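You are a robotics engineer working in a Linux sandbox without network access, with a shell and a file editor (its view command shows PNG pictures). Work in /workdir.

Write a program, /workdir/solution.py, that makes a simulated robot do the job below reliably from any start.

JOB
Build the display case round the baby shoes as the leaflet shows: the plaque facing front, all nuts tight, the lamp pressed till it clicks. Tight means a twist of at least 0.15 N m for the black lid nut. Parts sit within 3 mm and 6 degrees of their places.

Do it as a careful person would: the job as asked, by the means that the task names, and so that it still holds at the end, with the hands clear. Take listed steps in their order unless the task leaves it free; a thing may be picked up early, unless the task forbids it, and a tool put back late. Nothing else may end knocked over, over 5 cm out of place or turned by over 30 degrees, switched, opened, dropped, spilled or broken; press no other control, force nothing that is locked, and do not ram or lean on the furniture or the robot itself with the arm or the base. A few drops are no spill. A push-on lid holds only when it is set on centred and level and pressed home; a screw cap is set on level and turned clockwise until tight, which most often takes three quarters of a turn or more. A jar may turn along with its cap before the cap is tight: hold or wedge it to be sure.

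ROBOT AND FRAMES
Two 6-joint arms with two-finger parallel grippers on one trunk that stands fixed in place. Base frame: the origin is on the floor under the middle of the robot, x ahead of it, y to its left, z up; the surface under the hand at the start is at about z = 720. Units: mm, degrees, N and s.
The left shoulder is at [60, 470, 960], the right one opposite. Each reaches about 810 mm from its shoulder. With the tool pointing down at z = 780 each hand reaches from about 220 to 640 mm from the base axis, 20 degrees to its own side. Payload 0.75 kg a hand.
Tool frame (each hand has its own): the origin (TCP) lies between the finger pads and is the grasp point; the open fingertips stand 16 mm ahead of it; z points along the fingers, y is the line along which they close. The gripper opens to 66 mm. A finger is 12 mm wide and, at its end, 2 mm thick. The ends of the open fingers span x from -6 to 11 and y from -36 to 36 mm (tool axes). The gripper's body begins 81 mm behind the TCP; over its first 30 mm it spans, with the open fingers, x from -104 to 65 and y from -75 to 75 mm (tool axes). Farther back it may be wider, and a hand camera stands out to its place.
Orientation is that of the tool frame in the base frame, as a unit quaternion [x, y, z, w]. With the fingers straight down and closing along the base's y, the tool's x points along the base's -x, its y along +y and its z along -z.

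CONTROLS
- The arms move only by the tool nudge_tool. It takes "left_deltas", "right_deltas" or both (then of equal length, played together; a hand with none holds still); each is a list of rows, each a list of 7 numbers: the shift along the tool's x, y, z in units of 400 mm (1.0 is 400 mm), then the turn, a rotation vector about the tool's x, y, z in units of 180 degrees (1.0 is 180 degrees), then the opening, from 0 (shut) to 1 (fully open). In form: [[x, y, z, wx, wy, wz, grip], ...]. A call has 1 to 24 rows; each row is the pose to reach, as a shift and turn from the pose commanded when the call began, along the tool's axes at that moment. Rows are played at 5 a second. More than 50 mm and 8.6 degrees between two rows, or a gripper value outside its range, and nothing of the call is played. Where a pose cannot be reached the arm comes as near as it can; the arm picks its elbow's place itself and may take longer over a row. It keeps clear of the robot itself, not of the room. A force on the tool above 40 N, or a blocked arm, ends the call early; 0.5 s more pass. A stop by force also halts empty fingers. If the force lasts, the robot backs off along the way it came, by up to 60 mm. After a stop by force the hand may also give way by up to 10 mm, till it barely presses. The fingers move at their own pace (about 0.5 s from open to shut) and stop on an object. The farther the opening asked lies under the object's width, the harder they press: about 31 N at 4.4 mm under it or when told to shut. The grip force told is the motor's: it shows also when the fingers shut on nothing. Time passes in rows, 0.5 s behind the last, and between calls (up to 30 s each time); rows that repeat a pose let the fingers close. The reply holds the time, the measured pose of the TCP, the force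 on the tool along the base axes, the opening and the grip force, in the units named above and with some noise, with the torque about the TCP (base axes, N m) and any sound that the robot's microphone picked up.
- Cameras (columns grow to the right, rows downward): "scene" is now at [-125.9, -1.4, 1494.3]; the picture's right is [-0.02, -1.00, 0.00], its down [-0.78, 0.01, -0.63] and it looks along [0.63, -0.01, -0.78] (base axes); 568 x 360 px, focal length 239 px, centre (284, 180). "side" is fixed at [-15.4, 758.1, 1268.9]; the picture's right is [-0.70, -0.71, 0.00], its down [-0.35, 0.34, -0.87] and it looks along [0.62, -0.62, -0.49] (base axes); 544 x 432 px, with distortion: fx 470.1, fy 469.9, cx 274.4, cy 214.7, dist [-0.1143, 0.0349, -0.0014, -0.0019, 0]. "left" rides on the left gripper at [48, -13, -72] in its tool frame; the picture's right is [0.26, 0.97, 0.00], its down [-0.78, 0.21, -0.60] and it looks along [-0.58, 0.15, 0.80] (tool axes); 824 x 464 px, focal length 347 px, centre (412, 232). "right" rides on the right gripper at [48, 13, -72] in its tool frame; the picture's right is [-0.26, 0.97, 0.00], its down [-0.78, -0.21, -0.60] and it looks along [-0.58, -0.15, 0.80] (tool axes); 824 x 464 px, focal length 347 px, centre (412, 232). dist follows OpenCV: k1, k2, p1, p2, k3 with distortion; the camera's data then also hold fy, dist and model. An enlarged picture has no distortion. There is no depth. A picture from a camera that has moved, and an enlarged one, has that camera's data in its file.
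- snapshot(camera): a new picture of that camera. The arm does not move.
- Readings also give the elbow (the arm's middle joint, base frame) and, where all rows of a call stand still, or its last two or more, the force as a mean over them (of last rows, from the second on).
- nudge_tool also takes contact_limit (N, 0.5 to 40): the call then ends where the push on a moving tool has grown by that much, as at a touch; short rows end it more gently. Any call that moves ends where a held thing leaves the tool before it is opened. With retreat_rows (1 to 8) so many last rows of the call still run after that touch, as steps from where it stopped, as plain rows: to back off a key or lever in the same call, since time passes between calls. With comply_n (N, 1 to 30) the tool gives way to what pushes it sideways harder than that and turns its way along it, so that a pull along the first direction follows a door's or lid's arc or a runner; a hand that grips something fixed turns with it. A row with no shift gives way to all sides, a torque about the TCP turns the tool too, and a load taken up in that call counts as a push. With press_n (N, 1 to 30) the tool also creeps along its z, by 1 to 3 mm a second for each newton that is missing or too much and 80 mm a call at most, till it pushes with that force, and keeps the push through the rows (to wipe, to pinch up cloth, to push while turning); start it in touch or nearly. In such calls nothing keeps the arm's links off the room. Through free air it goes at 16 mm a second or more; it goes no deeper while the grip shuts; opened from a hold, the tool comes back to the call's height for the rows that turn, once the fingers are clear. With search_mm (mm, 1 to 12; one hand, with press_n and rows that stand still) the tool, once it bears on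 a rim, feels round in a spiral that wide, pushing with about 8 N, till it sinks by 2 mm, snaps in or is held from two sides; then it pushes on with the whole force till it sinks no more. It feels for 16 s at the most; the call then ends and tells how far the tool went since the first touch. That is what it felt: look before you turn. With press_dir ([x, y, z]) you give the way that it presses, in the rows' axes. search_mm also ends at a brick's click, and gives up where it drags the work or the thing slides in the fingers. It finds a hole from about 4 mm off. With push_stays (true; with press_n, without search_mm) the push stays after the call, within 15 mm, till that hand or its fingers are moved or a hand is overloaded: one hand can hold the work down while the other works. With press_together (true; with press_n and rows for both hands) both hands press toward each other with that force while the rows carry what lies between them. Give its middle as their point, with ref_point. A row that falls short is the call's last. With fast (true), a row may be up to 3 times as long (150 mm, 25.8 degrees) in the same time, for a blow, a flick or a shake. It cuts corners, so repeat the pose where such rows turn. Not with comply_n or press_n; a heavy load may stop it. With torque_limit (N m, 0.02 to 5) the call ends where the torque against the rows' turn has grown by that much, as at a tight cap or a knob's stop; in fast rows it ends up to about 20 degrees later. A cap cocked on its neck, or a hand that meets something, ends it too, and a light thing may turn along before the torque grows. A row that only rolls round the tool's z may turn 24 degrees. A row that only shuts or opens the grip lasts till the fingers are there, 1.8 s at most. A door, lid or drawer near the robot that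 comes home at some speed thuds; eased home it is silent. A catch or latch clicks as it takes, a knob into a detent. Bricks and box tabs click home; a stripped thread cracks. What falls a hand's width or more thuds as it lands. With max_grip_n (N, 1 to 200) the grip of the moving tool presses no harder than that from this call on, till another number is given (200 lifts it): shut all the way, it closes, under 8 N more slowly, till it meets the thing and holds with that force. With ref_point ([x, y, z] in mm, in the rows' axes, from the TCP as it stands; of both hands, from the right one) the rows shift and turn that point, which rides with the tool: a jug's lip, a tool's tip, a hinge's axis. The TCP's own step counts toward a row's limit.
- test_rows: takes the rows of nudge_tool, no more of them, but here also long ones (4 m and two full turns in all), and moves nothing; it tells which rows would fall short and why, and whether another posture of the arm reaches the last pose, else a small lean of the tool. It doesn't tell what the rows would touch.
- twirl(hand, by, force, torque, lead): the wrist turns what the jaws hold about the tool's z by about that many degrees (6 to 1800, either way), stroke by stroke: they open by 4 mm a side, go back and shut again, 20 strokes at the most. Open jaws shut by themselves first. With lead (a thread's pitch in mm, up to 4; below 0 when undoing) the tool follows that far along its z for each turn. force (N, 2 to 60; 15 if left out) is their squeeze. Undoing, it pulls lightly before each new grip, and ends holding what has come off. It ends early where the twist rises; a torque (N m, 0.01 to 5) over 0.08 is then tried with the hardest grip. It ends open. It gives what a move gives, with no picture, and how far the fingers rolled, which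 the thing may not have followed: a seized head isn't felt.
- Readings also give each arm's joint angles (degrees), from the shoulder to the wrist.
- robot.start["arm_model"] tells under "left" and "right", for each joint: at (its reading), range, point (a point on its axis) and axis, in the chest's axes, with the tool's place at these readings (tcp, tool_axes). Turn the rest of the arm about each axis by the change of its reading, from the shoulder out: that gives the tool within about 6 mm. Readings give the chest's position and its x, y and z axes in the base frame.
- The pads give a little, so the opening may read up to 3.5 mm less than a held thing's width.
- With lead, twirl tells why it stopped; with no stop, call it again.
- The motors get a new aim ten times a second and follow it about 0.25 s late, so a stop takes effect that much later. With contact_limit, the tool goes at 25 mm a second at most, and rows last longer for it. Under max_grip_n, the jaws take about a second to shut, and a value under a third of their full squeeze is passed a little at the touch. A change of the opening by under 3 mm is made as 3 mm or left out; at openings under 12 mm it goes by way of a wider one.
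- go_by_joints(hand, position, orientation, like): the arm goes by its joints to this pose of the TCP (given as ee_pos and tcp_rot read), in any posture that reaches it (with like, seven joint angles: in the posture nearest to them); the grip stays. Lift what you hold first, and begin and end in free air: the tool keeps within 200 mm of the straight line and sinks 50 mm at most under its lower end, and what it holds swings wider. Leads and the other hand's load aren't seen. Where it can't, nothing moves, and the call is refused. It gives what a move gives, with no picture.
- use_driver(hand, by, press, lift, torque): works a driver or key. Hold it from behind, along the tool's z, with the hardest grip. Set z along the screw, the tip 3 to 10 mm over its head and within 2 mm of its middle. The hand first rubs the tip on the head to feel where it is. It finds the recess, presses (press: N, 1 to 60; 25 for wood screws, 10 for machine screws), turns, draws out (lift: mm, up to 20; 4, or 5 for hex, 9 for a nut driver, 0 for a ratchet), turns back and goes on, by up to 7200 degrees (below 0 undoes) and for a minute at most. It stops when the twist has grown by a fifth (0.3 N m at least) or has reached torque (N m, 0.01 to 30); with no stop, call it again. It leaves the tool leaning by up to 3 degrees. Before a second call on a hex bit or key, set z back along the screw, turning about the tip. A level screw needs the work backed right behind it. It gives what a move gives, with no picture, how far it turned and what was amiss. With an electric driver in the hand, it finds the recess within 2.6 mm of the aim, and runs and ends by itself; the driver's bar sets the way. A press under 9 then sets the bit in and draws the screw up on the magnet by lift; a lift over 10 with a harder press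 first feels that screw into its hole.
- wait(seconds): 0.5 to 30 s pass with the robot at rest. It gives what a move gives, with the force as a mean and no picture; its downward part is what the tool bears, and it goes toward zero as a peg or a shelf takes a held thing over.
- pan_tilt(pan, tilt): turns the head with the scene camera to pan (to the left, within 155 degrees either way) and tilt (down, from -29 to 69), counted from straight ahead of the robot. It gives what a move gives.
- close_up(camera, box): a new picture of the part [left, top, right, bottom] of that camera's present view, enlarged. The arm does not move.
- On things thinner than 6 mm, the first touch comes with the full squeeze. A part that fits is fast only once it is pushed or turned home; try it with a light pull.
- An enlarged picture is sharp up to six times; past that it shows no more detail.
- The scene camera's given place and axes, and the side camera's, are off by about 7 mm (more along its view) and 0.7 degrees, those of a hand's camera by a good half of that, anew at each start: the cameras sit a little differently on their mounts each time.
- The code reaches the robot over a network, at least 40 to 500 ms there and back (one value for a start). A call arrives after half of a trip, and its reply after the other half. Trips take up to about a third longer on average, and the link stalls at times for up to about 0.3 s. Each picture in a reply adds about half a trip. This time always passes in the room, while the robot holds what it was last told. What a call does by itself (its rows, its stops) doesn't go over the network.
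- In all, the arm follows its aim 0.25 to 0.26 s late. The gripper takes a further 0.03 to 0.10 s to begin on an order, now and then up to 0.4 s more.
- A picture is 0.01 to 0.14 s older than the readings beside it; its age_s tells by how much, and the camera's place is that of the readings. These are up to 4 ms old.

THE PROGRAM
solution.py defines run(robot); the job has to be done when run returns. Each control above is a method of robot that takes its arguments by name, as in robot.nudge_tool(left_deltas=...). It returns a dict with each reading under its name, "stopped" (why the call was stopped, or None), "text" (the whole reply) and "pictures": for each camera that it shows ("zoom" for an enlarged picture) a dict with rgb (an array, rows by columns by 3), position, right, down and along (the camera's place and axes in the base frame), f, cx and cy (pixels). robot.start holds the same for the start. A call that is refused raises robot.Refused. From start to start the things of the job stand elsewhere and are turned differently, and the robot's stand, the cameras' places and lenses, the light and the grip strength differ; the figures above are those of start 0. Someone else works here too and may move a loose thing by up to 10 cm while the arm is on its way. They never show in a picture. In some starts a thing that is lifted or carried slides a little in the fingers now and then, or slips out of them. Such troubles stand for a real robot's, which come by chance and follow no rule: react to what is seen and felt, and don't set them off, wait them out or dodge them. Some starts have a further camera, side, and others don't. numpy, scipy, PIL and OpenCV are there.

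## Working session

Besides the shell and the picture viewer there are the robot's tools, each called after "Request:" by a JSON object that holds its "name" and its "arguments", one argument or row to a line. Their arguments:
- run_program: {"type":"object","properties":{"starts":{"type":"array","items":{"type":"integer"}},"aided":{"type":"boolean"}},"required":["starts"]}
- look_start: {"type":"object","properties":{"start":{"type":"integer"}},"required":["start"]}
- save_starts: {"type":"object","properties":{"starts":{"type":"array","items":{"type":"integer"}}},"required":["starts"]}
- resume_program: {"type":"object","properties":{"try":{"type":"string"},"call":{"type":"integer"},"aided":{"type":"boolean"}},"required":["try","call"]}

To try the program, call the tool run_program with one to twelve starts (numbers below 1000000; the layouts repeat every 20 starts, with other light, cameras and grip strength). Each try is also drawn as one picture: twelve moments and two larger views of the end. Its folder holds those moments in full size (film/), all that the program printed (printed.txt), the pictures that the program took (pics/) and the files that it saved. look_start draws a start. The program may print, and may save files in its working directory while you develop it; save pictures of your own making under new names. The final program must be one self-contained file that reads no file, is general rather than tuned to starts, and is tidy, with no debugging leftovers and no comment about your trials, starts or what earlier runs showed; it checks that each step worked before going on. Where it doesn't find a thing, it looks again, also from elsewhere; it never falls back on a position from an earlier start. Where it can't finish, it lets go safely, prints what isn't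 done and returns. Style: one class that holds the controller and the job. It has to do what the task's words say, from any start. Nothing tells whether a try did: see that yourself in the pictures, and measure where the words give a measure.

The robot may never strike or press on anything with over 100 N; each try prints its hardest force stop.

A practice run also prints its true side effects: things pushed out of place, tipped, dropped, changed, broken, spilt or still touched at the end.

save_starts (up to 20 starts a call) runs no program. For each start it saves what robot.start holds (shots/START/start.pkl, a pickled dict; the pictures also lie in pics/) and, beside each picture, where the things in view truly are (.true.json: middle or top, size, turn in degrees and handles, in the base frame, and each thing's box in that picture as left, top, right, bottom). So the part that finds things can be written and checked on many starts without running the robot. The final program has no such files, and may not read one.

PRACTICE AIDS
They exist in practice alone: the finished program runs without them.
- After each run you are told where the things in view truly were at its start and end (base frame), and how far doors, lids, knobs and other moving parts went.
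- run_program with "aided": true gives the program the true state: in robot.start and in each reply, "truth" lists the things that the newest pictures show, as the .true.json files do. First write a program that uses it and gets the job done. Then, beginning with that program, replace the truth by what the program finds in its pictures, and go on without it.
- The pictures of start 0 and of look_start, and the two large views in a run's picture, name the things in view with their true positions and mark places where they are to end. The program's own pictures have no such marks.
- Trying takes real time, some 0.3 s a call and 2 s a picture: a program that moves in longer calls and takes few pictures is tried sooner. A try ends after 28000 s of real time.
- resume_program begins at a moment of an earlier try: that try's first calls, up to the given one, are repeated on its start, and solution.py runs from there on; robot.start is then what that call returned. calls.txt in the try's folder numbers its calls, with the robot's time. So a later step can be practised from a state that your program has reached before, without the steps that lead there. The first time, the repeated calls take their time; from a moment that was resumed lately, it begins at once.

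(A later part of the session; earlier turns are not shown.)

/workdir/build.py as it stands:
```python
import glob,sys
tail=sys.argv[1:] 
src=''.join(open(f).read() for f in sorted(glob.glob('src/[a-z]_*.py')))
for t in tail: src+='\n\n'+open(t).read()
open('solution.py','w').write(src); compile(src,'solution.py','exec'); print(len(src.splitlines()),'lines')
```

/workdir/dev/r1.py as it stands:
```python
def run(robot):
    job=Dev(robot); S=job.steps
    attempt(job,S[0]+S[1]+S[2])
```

```bash
cd /workdir; cut -c1-330 runs/011_start137/log.txt | head -130
```

```text
[10 t5]      see scene mat ok m0.85 n201 [-0.3 -0.   0.4 -0.1 -0.1 -0. ] sd [0.1 0.3 0.2 0.1 0.  0. ]
[10 t5] survey lost ['lamp'] base [342.   -9.7 750. ]
[10 t5] PLAN shoe [32.  26.  -3.5] right tilt 5.0 hold [ 0.   0.  14.5] cost 0.89  
[12 t16]      see right fingers ok m0.98 n70 [ 0.   0.  -2.9 -0.7  0.3 -0. ] sd [0.1 0.  0.1 0.1 0.1 0.1]
[12 t16]      see right base ok m0.91 n164 [11.7 18.4  9.   2.4 -0.3 -2.5] sd [0.2 0.2 0.4 0.1 0.1 0. ]
[14 t19]      see right fingers ok m0.96 n73 [ 0.1  0.  -0.  -0.3  0.1 -0.3] sd [0.1 0.  0.2 0.1 0.1 0.2]
[14 t19]      see right base ok m0.86 n149 [-2.7  1.6 -0.7  0.1  0.2  0. ] sd [0.  0.1 0.3 0.1 0.1 0. ]
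[16 t23]      see right fingers ok m0.92 n111 [ 0.2 -0.  -0.2 -0.5 -0.2 -1. ] sd [0.1 0.  0.2 0.2 0.1 0.3]
[16 t23]      see right base ok m0.89 n140 [ 0.6 -0.5  0.7 -0.2 -0.5 -0.1] sd [0.1 0.2 0.2 0.2 0.1 0.1]
[19 t30]      see right fingers ok m0.75 n70 [-0.1  0.  -0.1 -0.1  0.1  0.1] sd [0.1 0.1 0.1 0.1 0.1 0.1]
[19 t30]      see right base ok m0.87 n175 [-0.3  0.3  0.6  0.2  0.1 -0.1] sd [0.1 0.1 0.1 0.1 0.1 0. ]
[21 t32]      see right base ok m0.81 n153 [-0.7 -0.2  0.4  0.1 -0.  -0.1] sd [0.1 0.4 0.2 0.1 0.1 0.1]
[21 t32]      see right shoe ok m0.80 n81 [ 0.5  0.5 -1.   0.3  0.  -0.3] sd [0.3 0.1 0.3 0.2 0.2 0.1]
[23 t34]      see right base ok m0.85 n140 [ 0.2  0.7 -0.3 -0.1  0.  -0. ] sd [0.1 0.4 0.2 0.1 0.1 0.1]
[23 t34]      see right shoe ok m0.66 n104 [ 0.8  0.1  0.4  0.  -0.3  0. ] sd [0.2 0.1 0.2 0.2 0.2 0.1]
[26 t38]   close miss [-0.1  0.1 -0.2  0.  -0.   0.2] gap 42.6 force 32.8 True
[28 t39]      see right base ok m0.85 n60 [ 0.3  0.1  0.1  0.   0.1 -0.1] sd [0.1 0.5 0.2 0.1 0.1 0.1]
[28 t39]      see right shoe ok m0.57 n123 [ 0.1 -0.3  0.1 -0.8  0.   0.2] sd [0.1 0.1 0.1 0.2 0.1 0.1]
[30 t44]      see right base ok m0.85 n16 [ 0.2  0.2  0.1  0.   0.1 -0. ] sd [0.7 1.3 1.3 0.3 0.2 0.3]
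[30 t44]      see right shoe ok m0.56 n123 [ 0.1 -0.  -0.1 -0.1 -0.1  0. ] sd [0.1 0.1 0.1 0.1 0.1 0.1]
[32 t45]      see right base ok m0.90 n125 [-0.4 -1.5 -0.  -0.2 -0.1 -0. ] sd [0.  0.3 0.1 0.1 0.  0.1]
[32 t45]      see right shoe ok m0.61 n119 [ 0.1  0.  -0.1  0.1 -0.1 -0.1] sd [0.1 0.1 0.1 0.1 0.1 0.1]
[34 t48] before [-0.4 -0.4  5.8 -0.2  0.2  0. ]
[35 t49] after [-0.1 -0.3  0.  -0.2  0.1  0. ]
[36 t49]      see right base ok m0.86 n111 [ 0.2 -0.2 -0.5  0.  -0.   0. ] sd [0.  0.2 0.1 0.1 0.1 0.1]
[36 t49]      see right shoe ok m0.63 n123 [ 0.   0.  -0.1 -0.  -0.1 -0. ] sd [0.1 0.1 0.1 0.1 0.1 0.1]
[36 t49] seen [-0.2 -0.1  0.4 -0.2  0.1  0. ]
[40 t53]      see right base ok m0.88 n169 [-0.2  0.5  0.1  0.1 -0.2 -0. ] sd [0.1 0.2 0.1 0.1 0.1 0. ]
[40 t53]      see right shoe ok m0.71 n103 [-1.   0.8  5.7  0.8  0.1 -0.2] sd [0.2 0.1 0.2 0.2 0.2 0.1]
[40 t53] released [ 0.1  0.1 -0.3 -0.4 -0.5 -0.1]
[40 t53] PLAN shoe [-32.   26.   -3.5] right tilt 0.0 hold [ 0.  0. 14.] cost 1.73  
[42 t57]      see right base ok m0.83 n150 [-0.5  0.4  0.7  0.1  0.1 -0. ] sd [0.1 0.3 0.2 0.1 0.1 0.1]
[42 t57]      see right shoe ok m0.80 n82 [-0.1  0.5 -1.4  0.3  0.  -0.3] sd [0.2 0.1 0.3 0.2 0.3 0.1]
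[44 t59]      see right base ok m0.77 n108 [-0.1 -0.5 -0.  -0.1 -0.   0.1] sd [0.1 0.3 0.2 0.1 0.1 0.1]
[44 t59]      see right shoe ok m0.70 n109 [-0.   0.2 -0.4  0.2 -0.2 -0.1] sd [0.2 0.1 0.2 0.1 0.2 0.1]
[47 t63]   close miss [ 1.1 -0.2  0.   0.1  0.2  0.1] gap 43.1 force 32.7 True
[49 t65]      see right base ok m0.82 n56 [ 0.4 -0.   0.5  0.   0.  -0. ] sd [0.2 0.3 0.2 0.1 0.1 0.1]
[49 t65]      see right shoe ok m0.56 n127 [-0.  -0.3  0.1 -0.9 -0.1  0.3] sd [0.1 0.1 0.1 0.1 0.1 0.1]
[51 t68]      see right base ok m0.89 n41 [-0.1 -0.1 -0.3 -0.   0.   0. ] sd [0.2 0.9 0.8 0.2 0.2 0.1]
[51 t68]      see right shoe ok m0.54 n127 [ 0.1  0.  -0.1  0.1 -0.2 -0.1] sd [0.1 0.1 0.1 0.1 0.1 0.1]
[53 t70]      see right base ok m0.83 n63 [ 0.  -0.  -0.1  0.   0.  -0. ] sd [0.1 0.5 0.1 0.2 0.1 0.1]
[53 t70]      see right shoe ok m0.55 n127 [-0.   0.  -0.1  0.1 -0.1 -0.1] sd [0.1 0.1 0.1 0.1 0.1 0.1]
[55 t72] before [-0.7  0.1  5.8 -0.   0.1  0. ]
[56 t74] after [-0.   0.7  1.7  0.2  0.1  0. ]
[57 t74]      see right base ok m0.67 n45 [ 0.4  1.3  0.2 -0.6  0.4  0.3] sd [0.1 0.3 0.1 0.1 0.1 0.1]
[57 t74]      see right shoe ok m0.52 n127 [-0.4  0.1 -0.1  0.1  0.2 -0.1] sd [0.1 0.  0.1 0.1 0.1 0.1]
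[57 t74] seen [-0.3 -0.3  1.4  0.8 -0.3 -0.3]
[61 t78]      see right base ok m0.81 n111 [-0.1 -0.7  0.1  0.2 -0.1 -0.2] sd [0.1 0.2 0.1 0.1 0.1 0.1]
[61 t78]      see right shoe ok m0.75 n105 [-0.8 -3.6  0.2  0.3  1.2 -0.4] sd [0.2 0.1 0.2 0.2 0.2 0.1]
[61 t78] released [-1.   0.9  1.6  2.1 -0.8 -1. ]
[61 t78] PLAN plaque [-36. -71.  -6.] right tilt -15.0 hold [ 0.   0.  22.5] cost 0.56  
[64 t85]      see right base NO m0.00 n0 [0. 0. 0. 0. 0. 0.] sd [3.8 3.5 2.5 0.4 0.3 1.5]
[64 t85]      see right plaque ok m0.89 n59 [ 0.6  0.5 -3.4  3.3 -0.1 -0.5] sd [0.4 0.1 1.  0.2 0.7 0.2]
[66 t86]      see right base NO m0.00 n0 [0. 0. 0. 0. 0. 0.] sd [3.4 3.1 2.3 0.4 0.3 1.5]
[66 t86]      see right plaque ok m0.73 n61 [-0.4 -0.6 -1.3 -0.5  0.1  0. ] sd [0.3 0.1 0.5 0.2 0.5 0.2]
[69 t90]   close miss [ 0.3  0.6 -0.1  0.   0.1 -0. ] gap 2.8 force 32.4 True
[71 t92]      see right base NO m0.00 n0 [0. 0. 0. 0. 0. 0.] sd [3.4 3.1 2.2 0.3 0.3 1.5]
[71 t92]      see right plaque ok m0.74 n25 [-0.2  0.3 -3.  -0.4 -0.7 -0.1] sd [0.2 0.2 1.2 0.2 0.4 0.5]
[74 t99]      see right base ok m0.85 n154 [-0.2 -0.1 -0.   0.1 -0.1  0.1] sd [0.1 0.  0.1 0.1 0.1 0. ]
[74 t99]      see right plaque ok m0.84 n30 [-0.3  0.1 -1.6 -0.2 -0.1  0.4] sd [0.2 0.2 1.  0.2 0.3 0.3]
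[76 t101]      see right base ok m0.83 n147 [-0.2 -0.1 -0.1  0.2 -0.   0. ] sd [0.1 0.  0.1 0.1 0.1 0. ]
[76 t101]      see right plaque ok m0.86 n27 [-0.2  0.2 -1.3 -0.1 -0.1  0. ] sd [0.1 0.2 1.  0.2 0.3 0.3]
[78 t103] before [-0.4  0.4  9.1  0.3  0.   0.1]
[79 t121]    CALL nudge_tool {'press_n': 8, 'search_mm': 3} stopped None right joints allow a turn about the tool's z of: [190.0, -150.0] | the right tool went since the first touch: [0.1, 0.3, -0.4]
[79 t121] after [ 0.1  0.5 -5.3  0.8 -0.1  1.2]
[80 t121]      see right base ok m0.86 n153 [-0.  -0.3 -0.2 -0.   0.2 -0. ] sd [0.1 0.  0.1 0.1 0.1 0. ]
[80 t121]      see right plaque ok m0.93 n16 [-0.2  0.1 -0.9 -0.2 -0.5 -0. ] sd [0.2 0.2 1.  0.3 0.4 0.5]
[80 t121] seen [ 0.2  0.8 -5.5  0.7 -0.2  1.2]
[84 t125]      see right base ok m0.76 n173 [ 0.2 -0.1  0.4 -0.1  0.2  0. ] sd [0.1 0.  0.1 0.  0.1 0. ]
[84 t125]      see right plaque ok m0.75 n43 [ 1.2  0.2 -1.2  0.7  0.5 -0.7] sd [0.7 0.7 1.  1.3 1.3 0.3]
[84 t125] released [ -2.2  -4.8 -10.3   0.4  -0.6   0.1]
[84 t125] PLAN cube [ 28. -71.  -7.] right tilt -10.0 hold [ 0.  0. 18.] cost 1.77  
[89 t135]      see right base ok m0.76 n150 [ 0.7  0.5  0.9  0.  -0.2 -0.1] sd [0.1 0.  0.2 0.  0.1 0. ]
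[89 t135]      see right cube ok m0.87 n89 [ 0.9 -0.6 -5.3  0.4 -1.   0.3] sd [0.1 0.1 0.5 0.3 0.3 0.3]
[91 t137]      see right base ok m0.67 n164 [ 0.1 -0.5 -0.5 -0.1 -0.5 -0. ] sd [0.1 0.1 0.1 0.  0.1 0.1]
[91 t137]      see right cube ok m0.80 n105 [-1.1 -0.7 -4.7  0.1  0.6 -0.1] sd [0.1 0.1 0.3 0.2 0.2 0.2]
[95 t142]   close miss [ 1.7  1.2 -1.5 -0.   0.2  0. ] gap 22.8 force 32.9 True
[97 t143]      see right base ok m0.68 n191 [ 0.4  0.   0.2  0.  -0.4 -0.1] sd [0.1 0.1 0.1 0.  0.1 0.1]
[97 t143]      see right cube ok m0.77 n69 [ 0.2 -0.4 -3.3 -0.6  0.5 -0.7] sd [0.1 0.1 0.2 0.2 0.4 0.2]
[100 t151]      see right base ok m0.85 n142 [-0.2 -0.1 -0.4  0.  -0.   0. ] sd [0.1 0.  0.1 0.  0.1 0. ]
[100 t151]      see right cube ok m0.59 n80 [-0.2 -0.4 -1.4 -0.4 -0.2 -0.6] sd [0.1 0.1 0.2 0.2 0.3 0.2]
[102 t153]      see right base ok m0.84 n143 [-0.   0.  -0.1  0.   0.1  0.1] sd [0.1 0.  0.1 0.  0.1 0. ]
[102 t153]      see right cube ok m0.61 n80 [-0.1 -0.4 -1.3 -0.1 -0.4 -0.2] sd [0.1 0.1 0.2 0.2 0.3 0.2]
[106 t157] before [ 0.3 -0.5  8.3 -0.3 -0.1  0.1]
[107 t160]    CALL nudge_tool {'press_n': 8, 'search_mm': 3} stopped stopped in row 2 (right hand): it sank and bears again, or is held from two sides; the commanded pose is now the measured one right joints allow a turn about the tool's z of: [200.0, -140.0] | the right tool went since the first touch: [-0.7, -0.1, -6.8] | stop
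[107 t160] after [-0.1  0.1 -0.9 -0.4  0.  -0.2]
[108 t160]      see right base ok m0.79 n141 [-0.1 -0.  -0.1  0.  -0.  -0.1] sd [0.1 0.  0.1 0.  0.1 0. ]
[108 t160]      see right cube ok m0.61 n59 [-0.1 -0.2 -0.9  0.1 -0.4 -0.1] sd [0.2 0.2 0.3 0.4 0.4 0.3]
[108 t160] seen [ 0.   0.1 -1.  -0.5  0.1 -0.2]
[112 t164]      see right base ok m0.79 n162 [ 0.1  0.1 -0.1 -0.  -0.1  0.1] sd [0.1 0.  0.1 0.  0.1 0. ]
[112 t164]      see right cube ok m0.81 n73 [ 0.5  1.1 -1.2  0.1  0.2  0.1] sd [0.4 0.4 0.4 1.  0.9 0.3]
[112 t164] released [ 0.8  0.9 -2.3 -0.  -0.3 -0.1]
[112 t164] PLAN post [  70. -105.   -5.] right tilt 5.0 hold [ 0.   0.  55.5] cost 0.31  
[116 t170]      see right base NO m0.00 n0 [0. 0. 0. 0. 0. 0.] sd [3.2 3.2 1.1 0.2 0.2 1.5]
[116 t170]      see right post ok m0.83 n134 [ 1.5  0.1 -4.6  0.1  0.5 -0. ] sd [0.2 0.1 0.5 0.1 0.2 0.3]
[118 t171]      see right base NO m0.00 n0 [0. 0. 0. 0. 0. 0.] sd [3.1 3.1 1.  0.2 0.2 1.5]
[118 t171]      see right post ok m0.84 n148 [ 1.2 -0.2 -2.3  0.   0.3  0.1] sd [0.2 0.1 0.3 0.1 0.1 0.2]
[121 t175]   close miss [ 0.2 -0.3 -0.5  0.   0.2 -0. ] gap 19.2 force 32.8 True
[123 t177]      see right base NO m0.00 n0 [0. 0. 0. 0. 0. 0.] sd [3.1 3.1 0.9 0.2 0.2 1.5]
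[123 t177]      see right post ok m0.83 n189 [ 0.3  0.4 -0.1  0.5  0.  -0.2] sd [0.1 0.1 0.1 0.1 0.1 0.1]
[125 t182]      see right base ok m0.78 n72 [ 0.2  0.5  0.5  0.1 -0.1  0. ] sd [0.1 0.1 0.3 0.2 0.1 0.1]
[125 t182]      see right post ok m0.75 n185 [-0.  -0.1 -0.4  0.1  0.3 -0. ] sd [0.1 0.1 0.1 0.  0.1 0.1]
[127 t183]      see right base ok m0.77 n83 [ 0.4 -0.1  0.1  0.  -0.1 -0.1] sd [0.1 0.1 0.3 0.1 0.1 0.1]
[127 t183]      see right post ok m0.74 n186 [-0.  -0.  -0.3  0.1  0.2  0. ] sd [0.1 0.1 0.1 0.  0.1 0.1]
[131 t187] before [  0.4   0.2 100.3   0.1  -0.2  -0.1]
[132 t200]    CALL nudge_tool {'press_n': 8, 'search_mm': 3} stopped None right joints allow a turn about the tool's z of: [220.0, -130.0]
[132 t200] after [ 0.3  0.9 19.3 -0.2  0.4  0. ]
[133 t201] down [ 0.4  1.4 -1.4  0.2 -0.2  0.4]
[134 t201]      see right base ok m0.74 n118 [ 0.  -0.3 -1.  -0.6  0.1  0.1] sd [0.1 0.1 0.2 0.1 0.1 0. ]
[134 t201]      see right post ok m0.69 n158 [-0.2  0.3  0.2  0.4  0.5 -0.2] sd [0.2 0.1 0.1 0.1 0.1 0.1]
[134 t201] seen [ 0.1  1.5 -1.2  0.5 -0.1  0.2]
[138 t205]      see right base ok m0.84 n135 [-0.2  0.3  0.8  0.2 -0.1  0. ] sd [0.1 0.1 0.1 0.1 0.1 0. ]
[138 t205]      see right post NO m0.45 n116 [ 1.2 -2.  -0.6  0.2  0.6  0.3] sd [0.6 0.2 0.4 0.2 0.5 0.3]
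[138 t205] released [ -2.3  -0.9 -14.1   0.    0.4   0.1]
[138 t205] PLAN post [ 70. 105.  -5.] left tilt -5.0 hold [ 0.   0.  55.5] cost 0.34  
[142 t213]      see left fingers ok m0.97 n67 [2.3 0.4 0.9 0.1 0.  0.4] sd [0.1 0.  0.1 0.1 0.1 0.1]
[142 t213]      see left base ok m0.74 n114 [  6.8 -10.1  11.2  -1.6  -3.3  -1.6] sd [0.2 0.2 0.5 0.2 0.2 0.1]
[144 t216]      see left fingers ok m0.96 n70 [ 0.1 -0.1 -0.2  0.1 -0.1  0.4] sd [0.1 0.  0.2 0.1 0.1 0.1]
[144 t216]      see left base ok m0.86 n44 [ 0.1  0.7 -0.2 -0.1 -0.2  0.1] sd [0.2 0.3 1.5 0.2 0.2 0.1]
[146 t220]      see left fingers ok m0.89 n108 [ 0.2 -0.  -0.2  0.1 -0.2  0.6] sd [0.1 0.  0.3 0.1 0.1 0.2]
[146 t220]      see left base ok m0.73 n70 [ 2.   0.9 -0.  -0.2 -0.2  0.4] sd [0.1 0.2 0.3 0.2 0.2 0.1]
[149 t228]      see left fingers ok m0.75 n67 [-0.1  0.   0.1  0.  -0.   0. ] sd [0.1 0.1 0.1 0.1 0.1 0.1]
[149 t228]      see left base ok m0.80 n112 [ 0.3 -0.5 -0.1 -0.1 -0.  -0. ] sd [0.1 0.1 0.2 0.1 0.1 0. ]
[151 t231]      see left base ok m0.61 n88 [ 0.9  2.  -0.2 -0.1 -0.4  0.1] sd [0.4 0.1 1.1 0.1 0.2 0.1]
[151 t231]      see left post ok m0.94 n113 [ 0.7  0.  -5.6 -0.   0.2  0. ] sd [0.2 0.2 0.6 0.1 0.1 0.3]
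[153 t232]      see left base ok m0.75 n98 [ 0.9 -0.2  1.2  0.1 -0.1  0.1] sd [0.3 0.1 0.5 0.1 0.1 0.1]
[153 t232]      see left post ok m0.86 n129 [-0.6 -0.  -3.8  0.1 -0.   0. ] sd [0.2 0.1 0.3 0.1 0.1 0.2]
[157 t237]   close miss [-0.3 -0.2  1.7  0.2 -0.   0.2] gap 19.2 force 32.8 True
[159 t238]      see left base ok m0.70 n21 [-0.2  0.4  0.2  0.1  0.  -0.1] sd [0.5 0.2 0.5 0.1 0.2 0.1]
[159 t238]      see left post ok m0.76 n175 [-0.5  0.3 -1.   0.6 -0.3 -0.1] sd [0.1 0.1 0.1 0.1 0.1 0.1]
```

View /workdir/runs/011_start137/film.png

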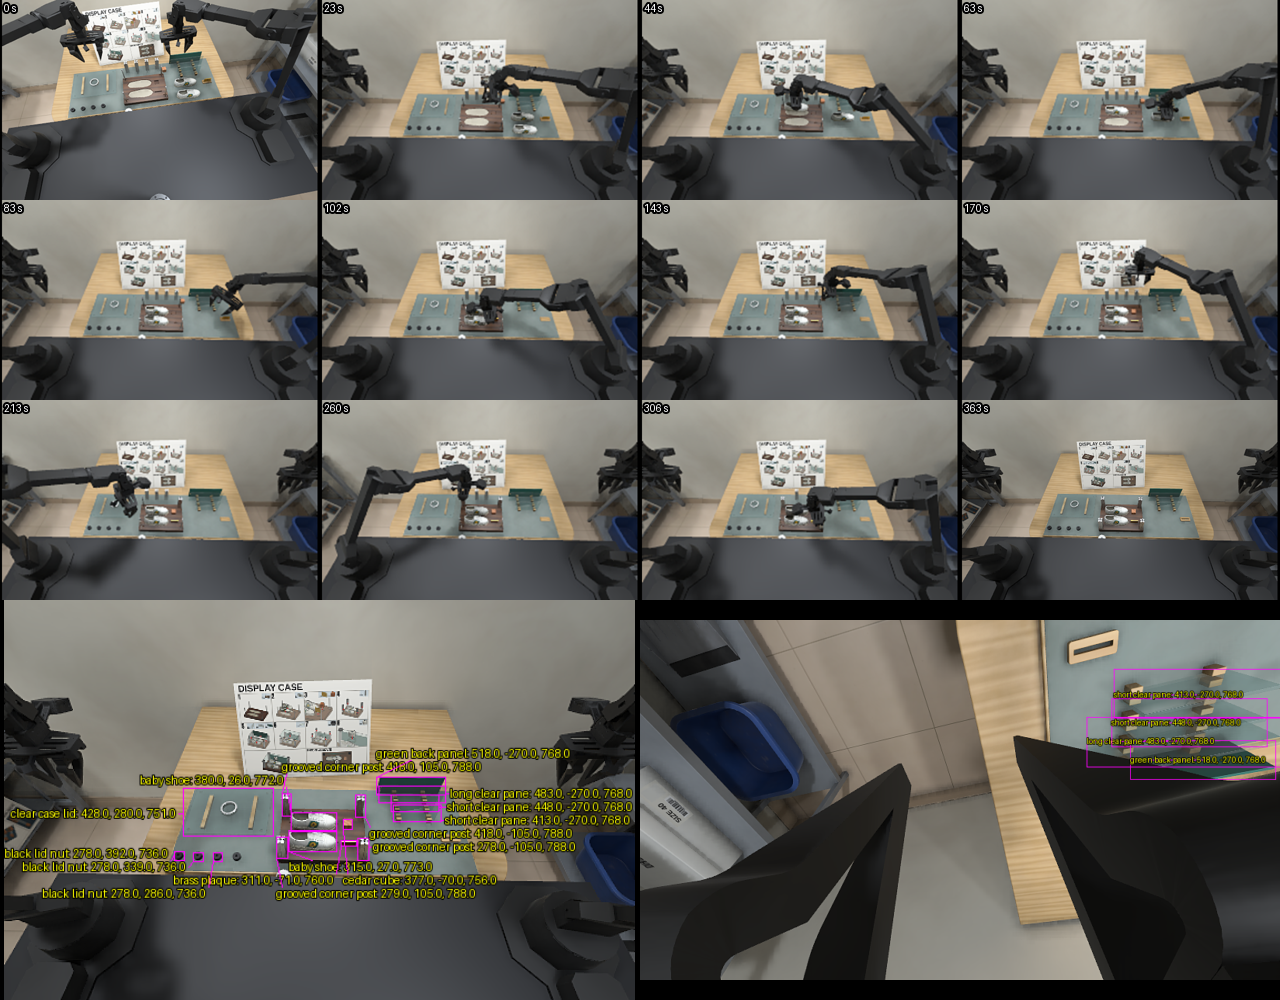

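```bash
cd /workdir && wc -l src/*.py dev/*.py && cat build.py
```

```text
  144 src/a_geom.py
  191 src/b_edges.py
   75 src/c_arm.py
   82 src/d_views.py
  126 src/e_parts.py
  217 src/f_filter.py
  140 src/g_motion.py
  119 src/h_plan.py
  165 src/i_skills.py
   54 dev/ctl.py
   44 dev/fake.py
   55 dev/log.py
    3 dev/r1.py
   30 dev/test_plan.py
   26 dev/test_survey.py
 1471 total
import glob,sys
tail=sys.argv[1:] 
src=''.join(open(f).read() for f in sorted(glob.glob('src/[a-z]_*.py')))
for t in tail: src+='\n\n'+open(t).read()
open('solution.py','w').write(src); compile(src,'solution.py','exec'); print(len(src.splitlines()),'lines')
```

```bash
cd /workdir && cat src/a_geom.py src/b_edges.py src/c_arm.py
```

```text
"""Builds the display case round the baby shoes.

Every part, arm joint and camera is a node of one tree of frames. A Kalman filter corrects these frames
whenever a thing's edge model is fitted to a picture, and the last millimetres are found by touch.
"""
import functools
import itertools
from types import SimpleNamespace as Record

import cv2
import numpy as np
from scipy.spatial import ConvexHull
from scipy.spatial.transform import Rotation

X, Y, Z = np.eye(3)
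DEG = np.pi / 180


# ---------------------------------------------------------------- frames

def frame(position=(0, 0, 0), turn=None):
    """A 4x4 pose from a position and a rotation matrix or rotation vector."""
    pose = np.eye(4)
    pose[:3, 3] = position
    if turn is not None:
        turn = np.asarray(turn, float)
        pose[:3, :3] = turn if turn.ndim == 2 else cv2.Rodrigues(turn)[0]
    return pose


def shift(x=0.0, y=0.0, z=0.0):
    return frame((x, y, z))


def spin(axis, degrees):
    return frame(turn=np.asarray(axis) * degrees * DEG)


def inverse(pose):
    back = pose[:3, :3].T
    return frame(-back @ pose[:3, 3], back)


def apply(pose, points):
    return np.asarray(points, float) @ pose[:3, :3].T + pose[:3, 3]


def nudged(pose, step):
    """The pose shifted by step[:3] (mm) and turned by step[3:] (degrees) in its own axes."""
    return pose @ frame(step[:3], np.asarray(step[3:]) * DEG)


def step_between(a, b):
    """The step with which nudged() leads from pose a to pose b."""
    change = inverse(a) @ b
    return np.r_[change[:3, 3], Rotation.from_matrix(change[:3, :3]).as_rotvec() / DEG]


def carried_over(pose):
    """The matrix that turns a small step of this pose into the same motion of the frame it is given in."""
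    (x, y, z), turn = pose[:3, 3] * DEG, pose[:3, :3]
    rates = np.zeros((6, 6))
    rates[:3, :3] = rates[3:, 3:] = turn
    rates[:3, 3:] = np.array([[0, -z, y], [z, 0, -x], [-y, x, 0]]) @ turn
    return rates


def unit(vector):
    vector = np.asarray(vector, float)
    return vector / np.maximum(np.linalg.norm(vector, axis=-1, keepdims=True), 1e-9)


def angle_between(a, b):
    return np.arccos(np.clip(unit(a) @ unit(b), -1, 1)) / DEG


def yaw_of(pose):
    return np.arctan2(pose[1, 0] - pose[0, 1], pose[0, 0] + pose[1, 1]) / DEG


def node(parent, pose, **more):
    """A frame in the tree: pose is given in the parent's frame, and a joint may turn the frame on from there."""
    return Record(parent=parent, pose=pose, turn=np.eye(4), slot=None, **more)


def where(item):
    return np.eye(4) if item is None else where(item.parent) @ item.pose @ item.turn


def chain(item):
    """The nodes from the root to this one, each with its pose before its joint."""
    if item is None:
        return []
    above = chain(item.parent)
    return above + [(item, above[-1][1] @ item.parent.turn @ item.pose if above else item.pose)]


# ---------------------------------------------------------------- solids

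NOTHING = np.zeros((0, 8, 3))


def wedge(foot, head):
    """The eight corners of a solid between two level rectangles, each given as (x, x, y, y, z)."""
    return np.array([[[x, y, level[4]] for level in (foot, head) for y in level[2:4] for x in level[:2]]], float)


def block(size, x=0.0, y=0.0, low=0.0):
    """A box that stands on the height low."""
    plan = (x - size[0] / 2, x + size[0] / 2, y - size[1] / 2, y + size[1] / 2)
    return wedge(plan + (low,), plan + (low + size[2],))


def face_normals(solids):
    faces = np.array([[0, 2, 6, 4], [0, 1, 5, 4], [0, 1, 3, 2], [1, 3, 7, 5], [2, 3, 7, 6], [4, 5, 7, 6]])
    corners = solids[:, faces]
    return unit(np.cross(corners[:, :, 2] - corners[:, :, 0], corners[:, :, 3] - corners[:, :, 1]))


def clearance(some, others, most=15.0):
    """The least gap between two sets of solids (below 0 where they overlap), or most if it is wider."""
    apart = np.maximum(some.min(1)[:, None] - others.max(1), others.min(1) - some.max(1)[:, None]).max(2)
    first, second = np.nonzero(apart < most)
    if len(first) == 0:
        return most
    a, b = face_normals(some)[first], face_normals(others)[second]
    skew = unit(np.cross(a[:, :, None], b[:, None, :3]).reshape(len(a), -1, 3))
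    axes = np.concatenate([a, b, skew], 1).transpose(0, 2, 1)
    along_a, along_b = some[first] @ axes, others[second] @ axes
    gaps = np.maximum(along_a.min(1) - along_b.max(1), along_b.min(1) - along_a.max(1))
    return min(most, np.where(np.linalg.norm(axes, axis=1) > 0.5, gaps, -np.inf).max(1).min())


def hidden(points, solids):
    """Which points the solids hide from an eye at the origin."""
    if len(solids) == 0 or len(points) == 0:
        return np.zeros(len(points), bool)
    normals = face_normals(solids)
    extents = solids @ normals.transpose(0, 2, 1)
    along = (points - 0.8 * unit(points)) @ normals.reshape(-1, 3).T
    along = np.where(np.abs(along) < 1e-9, 1e-9, along).reshape(len(points), -1, 6)
    first, second = extents.min(1) / along, extents.max(1) / along
    enter, leave = np.minimum(first, second).max(2), np.maximum(first, second).min(2)
    return np.any((enter < leave) & (enter < 1) & (enter > 0), 1)


# ---------------------------------------------------------------- edge models

# How a thing's colour differs from its surroundings; ANY where that is not known.
ANY, BRIGHT, DARK = np.zeros(3), np.ones(3) / 3 ** 0.5, -np.ones(3) / 3 ** 0.5
REDDISH, YELLOWISH, GREENISH = np.array([[1.2, -1.2, 0.0], [0.8, 0.4, -1.2], [-1.1, 0.2, -0.1]])
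SHARP, SMOOTH, ALWAYS = range(3)


def edges(starts, ends, face_a, face_b, tone=ANY, kind=SHARP, crease=BRIGHT, weight=1.0):
    """Rows of: start, end, the two faces' normals, outline tone, tone of face a against b, kind, weight."""
    columns = [np.broadcast_to(np.asarray(c, float), (len(starts), 3))
               for c in (starts, ends, face_a, face_b, tone, crease)]
    return np.hstack(columns + [np.tile([kind, weight], (len(starts), 1))])


def rectangle(length, width, x=0.0, y=0.0):
    return np.array([[1, 1], [-1, 1], [-1, -1], [1, -1]]) * [length / 2, width / 2] + [x, y]


def circle(radius, x=0.0, y=0.0, sides=24):
    angles = np.arange(sides) * 2 * np.pi / sides
    return np.c_[np.cos(angles), np.sin(angles)] * radius + [x, y]


def loop(outline, z):
    """The corners of an anticlockwise outline, the corners after them, and the sides' outward normals."""
    corners = np.c_[outline, np.full(len(outline), float(z))]
    following = np.roll(corners, -1, 0)
    return corners, following, unit(np.cross(following - corners, Z))


def prism(outline, low, high, tone=ANY, clear=False, weight=1.0):
    top, top_next, normals = loop(outline, high)
    foot, foot_next, _ = loop(outline, low)
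    kind = ALWAYS if clear else SHARP
    upright = SMOOTH if len(outline) > 16 else kind
    return np.vstack([edges(top, top_next, Z, normals, tone, kind, ANY if clear else BRIGHT, weight),
                      edges(foot, foot_next, -Z, normals, tone, kind, ANY, weight),
                      edges(foot, top, normals, np.roll(normals, 1, 0), tone, upright, ANY, weight)])


def rim(outline, z, tone=ANY, weight=1.0):
    """The upper edge of a hole or recess."""
    corners, following, normals = loop(outline, z)
    return edges(corners, following, Z, -normals, tone, weight=weight)


def border(points, facing, tone, weight=1.0):
    """A line on a surface that faces that way; what lies to the line's left has the tone."""
    points = np.asarray(points, float)
    outward = unit(np.cross(np.diff(points, axis=0), facing))
    return edges(points[:-1], points[1:], facing, unit(facing + 0.01 * outward), tone, SHARP, tone, weight)


def patch(outline, z, tone, weight=1.0):
    """The border of a level patch of colour."""
    corners = loop(outline, z)[0]
    return border(np.vstack([corners, corners[:1]]), Z, tone, weight)


def rounded(points, tone):
    """The outline of a smooth body that is stretched over the points."""
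    hull = ConvexHull(points)
    pairs = [(face, other, [k for k in corners if k in hull.simplices[other]])
             for face, corners in enumerate(hull.simplices) for other in hull.neighbors[face] if face < other]
    faces, others, ends = (np.array(column) for column in zip(*pairs))
    return edges(points[ends[:, 0]], points[ends[:, 1]], hull.equations[faces, :3], hull.equations[others, :3], tone, SMOOTH)


def project(view, points):
    """Pixels of points given in the camera's frame."""
    return points[..., :2] / np.maximum(points[..., 2:], 1.0) * view.f + view.centre


def visible_samples(view, model, pose, solids, spacing, whole=False):
    """Points along the model's visible edges; its pose and the solids are given in the camera's frame.

    With whole, those outside the picture are kept too.
    """
    eye = inverse(pose)[:3, 3]
    middle = (model[:, :3] + model[:, 3:6]) / 2
    front_a = np.sum(unit(eye - middle) * model[:, 6:9], 1) > 0
    front_b = np.sum(unit(eye - middle) * model[:, 9:12], 1) > 0
    kind = model[:, 18]
    shown = (kind == ALWAYS) | (front_a != front_b) | (front_a & (kind == SHARP))
    model, crease = model[shown], (front_a & front_b)[shown]
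    ends = apply(pose, model[:, :6].reshape(-1, 2, 3))
    length = np.linalg.norm(np.diff(project(view, ends), axis=1)[:, 0], axis=1)
    length = np.where(ends[..., 2].min(1) < 10, 800, np.minimum(length, 3000))
    counts = np.maximum(np.round(length / spacing), length > spacing / 4).astype(int)
    index = np.repeat(np.arange(len(model)), counts)
    along = (np.arange(len(index)) - np.repeat(np.cumsum(counts) - counts, counts) + 0.5) / counts[index]
    rows, crease = model[index], crease[index, None]
    direction = unit(rows[:, 3:6] - rows[:, :3])
    points = rows[:, :3] + (rows[:, 3:6] - rows[:, :3]) * along[:, None]
    seen = apply(pose, points)
    pixels = project(view, seen)
    tangents = unit(project(view, apply(pose, points + 0.1 * direction)) - pixels)
    normals = tangents[:, ::-1] * [-1, 1]
    within_a = np.cross(direction, rows[:, 6:9])
    within_a *= -np.sign(np.sum(within_a * rows[:, 9:12], 1, keepdims=True))
    inward = np.where(crease & within_a.any(1, keepdims=True), within_a, -unit(rows[:, 6:9] + rows[:, 9:12]))
    normals *= np.sign(np.sum((project(view, apply(pose, points + 0.1 * inward)) - pixels) * normals, 1, keepdims=True))
    height, width = view.image.shape[:2]
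    keep = (seen[:, 2] > 10) & (whole | np.all((pixels > 3) & (pixels < [width - 4, height - 4]), 1))
    keep[keep] = ~hidden(seen[keep], solids)
    share = np.minimum(length[index] / counts[index] / spacing, 1.0)
    return Record(points=points[keep], pixels=pixels[keep], normals=normals[keep], row=np.flatnonzero(shown)[index][keep],
                  tones=np.where(crease, rows[:, 15:18], rows[:, 12:15])[keep], weights=(rows[:, 19] * share)[keep],
                  span=np.minimum(length[index] / counts[index], spacing)[keep])


def edge_candidates(view, samples, reach, faint, keep=4):
    """For each sample the offsets along its normal of the nearby picture edges, and their worth (0 to 1)."""
    stride = 1.0 if reach > 12 else 0.5
    offsets = np.arange(-reach - 2, reach + 2.01, stride)
    tangents = samples.normals[:, ::-1] * [-1, 1] * samples.span[:, None]
    profile = 0.0
    for along in (-0.4, -0.2, 0.0, 0.2, 0.4):
        grid = (samples.pixels + along * tangents)[:, None] + samples.normals[:, None] * offsets[None, :, None]
        profile = profile + cv2.remap(view.image, grid.astype(np.float32), None, cv2.INTER_LINEAR,
                                      borderMode=cv2.BORDER_REPLICATE).astype(np.float32) / 5
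    profile = cv2.GaussianBlur(profile, (0, 1), max(0.7, reach / 25) / stride)
    slope = np.gradient(profile, stride, axis=1)
    signed = np.einsum('ijk,ik->ij', slope, samples.tones)
    strength = np.where(samples.tones.any(1)[:, None], signed, np.linalg.norm(slope, axis=2))
    before, here, after = strength[:, :-2], strength[:, 1:-1], strength[:, 2:]
    peaks = np.where((here > before) & (here >= after), np.maximum(here, 0), 0)
    best = np.argsort(-peaks, 1)[:, :keep]
    before, here, after, peaks = (np.take_along_axis(a, best, 1) for a in (before, here, after, peaks))
    refined = np.clip(0.5 * (before - after) / np.minimum(before - 2 * here + after, -1e-6), -0.5, 0.5)
    worth = peaks ** 2 / (peaks ** 2 + faint ** 2)
    return offsets[1:-1][best] + refined * stride, worth * np.sqrt(peaks / np.maximum(peaks[:, :1], 1e-6))


def fit_edges(view, model, start, doubt, solids, faint, tries=1500):
    """Lays an edge model onto a picture. start is its expected pose in the camera's frame, doubt that pose's covariance.

    Returns the step from start, its covariance, and how much of the model's visible edges lies on edges of the picture.
    """
    root, random = np.linalg.cholesky(doubt), np.random.default_rng(0)
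    x, spread = np.zeros(6), np.eye(6)
    fit = Record(step=np.zeros(6), doubt=doubt, pose=start, match=0.0, support=0.0, shown=0.0)
    size = np.ptp(model[:, :3], axis=0).max() * view.f / max(np.linalg.norm(start[:3, 3]), 100)
    for _ in range(6):
        samples = visible_samples(view, model, fit.pose, solids, np.clip(size / 14, 4, 12))
        if len(samples.points) < 4:
            break
        seen, weights = apply(fit.pose, samples.points), samples.weights
        across = np.c_[samples.normals, -np.sum(samples.normals * seen[:, :2], 1) / seen[:, 2]] * view.f / seen[:, 2:]
        across = across @ fit.pose[:3, :3]
        slopes = np.c_[across @ fit.pose[:3, :3].T @ start[:3, :3], np.cross(samples.points, across) * DEG] @ root
        sigma = np.sqrt(np.percentile(np.sum(slopes @ spread * slopes, 1), 75))
        reach = float(np.clip(np.ceil(2.5 * sigma), 4, 90))
        offsets, worth = edge_candidates(view, samples, reach, faint, 4 if reach < 20 else 8)

        def agreement(steps, width, some=slice(None)):
            gaps = ((steps @ slopes[some].T)[..., None] - offsets[some]).astype(np.float32)
            return worth[some] * np.exp(gaps ** 2 * np.float32(-0.5 / width ** 2))

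        def merit(steps, width, some=slice(None)):
            near = agreement(steps, width, some).max(-1)
            return near @ weights[some] * (weights.sum() / weights[some].sum()) - 0.5 * np.sum((x + steps) ** 2, -1)

        def settle(step, width, last):
            while True:
                for _ in range(3):
                    near = agreement(step, width)
                    near = near / (near.sum(1, keepdims=True) + 0.15) * weights[:, None] / width ** 2
                    information = slopes.T * near.sum(1) @ slopes + np.eye(6)
                    step = np.linalg.solve(information, slopes.T @ np.sum(near * offsets, 1) - x)
                if width <= last:
                    return step, information
                width = max(last, width * 0.6)

        last, seeds = max(0.7, reach / 20), np.zeros((1, 6))
        if reach > 5:
            draws = random.multivariate_normal(np.zeros(6), spread, tries)
            some = random.permutation(len(slopes))[:100]
            seeds = np.vstack([seeds, draws[np.argsort(-merit(draws, reach / 7, some))[:6]]])
        step, information = max((settle(seed, max(reach / 6, 1.2), last) for seed in seeds), key=lambda s: merit(s[0], last * 1.3))
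        x, left = x + step, np.linalg.inv(information)
        support = agreement(step, 1.0).max(1) @ weights
        fit = Record(step=root @ x, doubt=root @ left @ root.T, pose=nudged(start, root @ x), surprise=x @ x,
                     match=support / weights.sum(), support=support, shown=weights.sum())
        if reach <= 5 and np.percentile(np.abs(slopes @ step), 90) < 1.0:
            break
        spread = spread / 12 + left if reach > 14 else left
    return fit


# ---------------------------------------------------------------- arm and gripper

UPPER_ARM, FOREARM, WRIST_TO_TCP, REACH = np.array([60.0, 0.0, 300.0]), 300.0, 199.7, 594.0
LINKS = [shift(), shift(), frame(UPPER_ARM), shift(z=200), shift(z=FOREARM - 200), shift(z=70), shift(z=WRIST_TO_TCP - 70)]
JOINT_AXES = [Z, Y, Y, Z, Y, Z]
JOINT_RANGES = np.array([[-170, 170], [-100, 67], [25, 165], [-165, 165], [12, 121], [-168, 168]])
# How far each joint's seat, and last the tool's, may lie from its drawing (mm and degrees).
SEAT_ERRORS = np.array([[12, 12, 6, 0.4, 0.4, 2.5], [1, 1, 1, 0.2, 1.2, 0.2], [0.6, 0.6, 1, 0.2, 1.2, 0.2],
                        [0.7, 0.7, 0.7, 0.2, 0.3, 3.0], [0.7, 0.7, 0.7, 0.2, 2.5, 0.2], [0.7, 0.7, 0.5, 0.2, 0.2, 3.5],
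                        [0.6, 0.6, 0.6, 0.3, 0.3, 0.3]])
# What is left of the tool's error beyond these, and changes from one posture to the next.
POSTURE_ERROR = np.array([0.7, 0.7, 0.7, 0.2, 0.2, 0.2])
# How far friction lets each joint trail its aim (degrees).
FRICTION_BAND = np.array([0.24, 0.65, 0.42, 0.13, 0.08, 0.24])
DOWN, OPEN = spin(Y, 180), 66.0
PAD = np.array([3.5, 0.0, 11.0])
HAND_BODY = np.vstack([wedge((-33, 33, -76, 76, -112), (-33, 33, -76, 76, -80)),
                       wedge((-106, 0, -26, 26, -172), (-106, 0, -26, 26, -100)),
                       wedge((-35, 35, -32, 32, -235), (-35, 35, -32, 32, -112))])


def forward(shoulder, joints):
    """The tool's pose, as the arm reads it, at these joint angles (degrees)."""
    pose = frame(shoulder)
    for link, axis, angle in zip(LINKS, JOINT_AXES, joints):
        pose = pose @ link @ spin(axis, angle)
    return pose @ LINKS[6]


def wrist_of(pose):
    return pose[..., :3, 3] - pose[..., :3, 2] * WRIST_TO_TCP


def backward(shoulder, pose):
    """The joint angles, elbow up, for one tool pose or many; beyond reach the arm is stretched towards it."""
    x, y, z = (wrist_of(pose) - shoulder).T
    upper, crank = np.linalg.norm(UPPER_ARM), np.arctan2(UPPER_ARM[0], UPPER_ARM[2])
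    bend = np.arccos(np.clip((x * x + y * y + z * z - upper ** 2 - FOREARM ** 2) / (2 * upper * FOREARM), -1, 1))
    heading = np.arctan2(y, x)
    lean = np.arctan2(np.hypot(x, y), z) - np.arctan2(FOREARM * np.sin(bend), upper + FOREARM * np.cos(bend))
    forearm = Rotation.from_euler('ZY', np.array([heading, lean + bend]).T).as_matrix()
    rest = np.swapaxes(forearm, -1, -2) @ pose[..., :3, :3]
    return np.array([heading, lean - crank, bend + crank, np.arctan2(rest[..., 1, 2], rest[..., 0, 2]),
                     np.arccos(np.clip(rest[..., 2, 2], -1, 1)), np.arctan2(rest[..., 2, 1], -rest[..., 2, 0])]).T / DEG


def sag(joints):
    """How far the arm's weight bends each joint (degrees)."""
    upper, fore, twist, wrist = np.array([joints[1] + 11.3, joints[1] + joints[2], joints[3], joints[4]]) * DEG
    hand = np.sin(fore) * np.cos(wrist) + np.cos(fore) * np.sin(wrist) * np.cos(twist)
    beyond_elbow = np.sin(fore) + 0.3 * hand
    return np.array([0, 0.65 * (np.sin(upper) + beyond_elbow), 0.63 * beyond_elbow, 0, 0.23 * hand, 0])


def hand_solids(gap, side):
    """The gripper at this opening, in the tool's frame; side is where its camera sits along y."""
    inner, middle = gap / 2, 13 * side
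    finger = np.vstack([wedge((-21.5, 21.5, inner + 3, inner + 25, -40), (-2.5, 10, inner, inner + 2, 16.3)),
                        wedge((-24, 24, inner + 4, inner + 25, -80), (-29, 29, inner + 3, inner + 25.5, -40))])
    camera = wedge((33, 69, middle - 13, middle + 13, -98), (43, 69, middle - 13, middle + 13, -67))
    return np.vstack([finger, finger * [1, -1, 1], camera, HAND_BODY])


def finger_edges(gap):
    """The fingers' outline as the hand's camera sees it."""
    rows = []
    for side in (1, -1):
        corners = np.array([[7.5, 0.04, 16.1], [-1.04, -0.11, 16.1], [9.1, 0.32, 16.1], [20.43, 24.84, -40], [-20.88, 5.37, -40]])
        near, far, outer, outer_root, far_root = (corners + [0, gap / 2, 0]) * [1, side, 1]
        for start, end, first, last, facing in ((outer, outer_root, 0.03, 0.7, side), (far, far_root, 0.03, 0.9, -side),
                                                (near, far, 0.1, 0.9, -side)):
            rows.append(edges([start + (end - start) * first], [start + (end - start) * last], facing * Y, facing * Y, DARK, ALWAYS, DARK))
    return np.vstack(rows)
```

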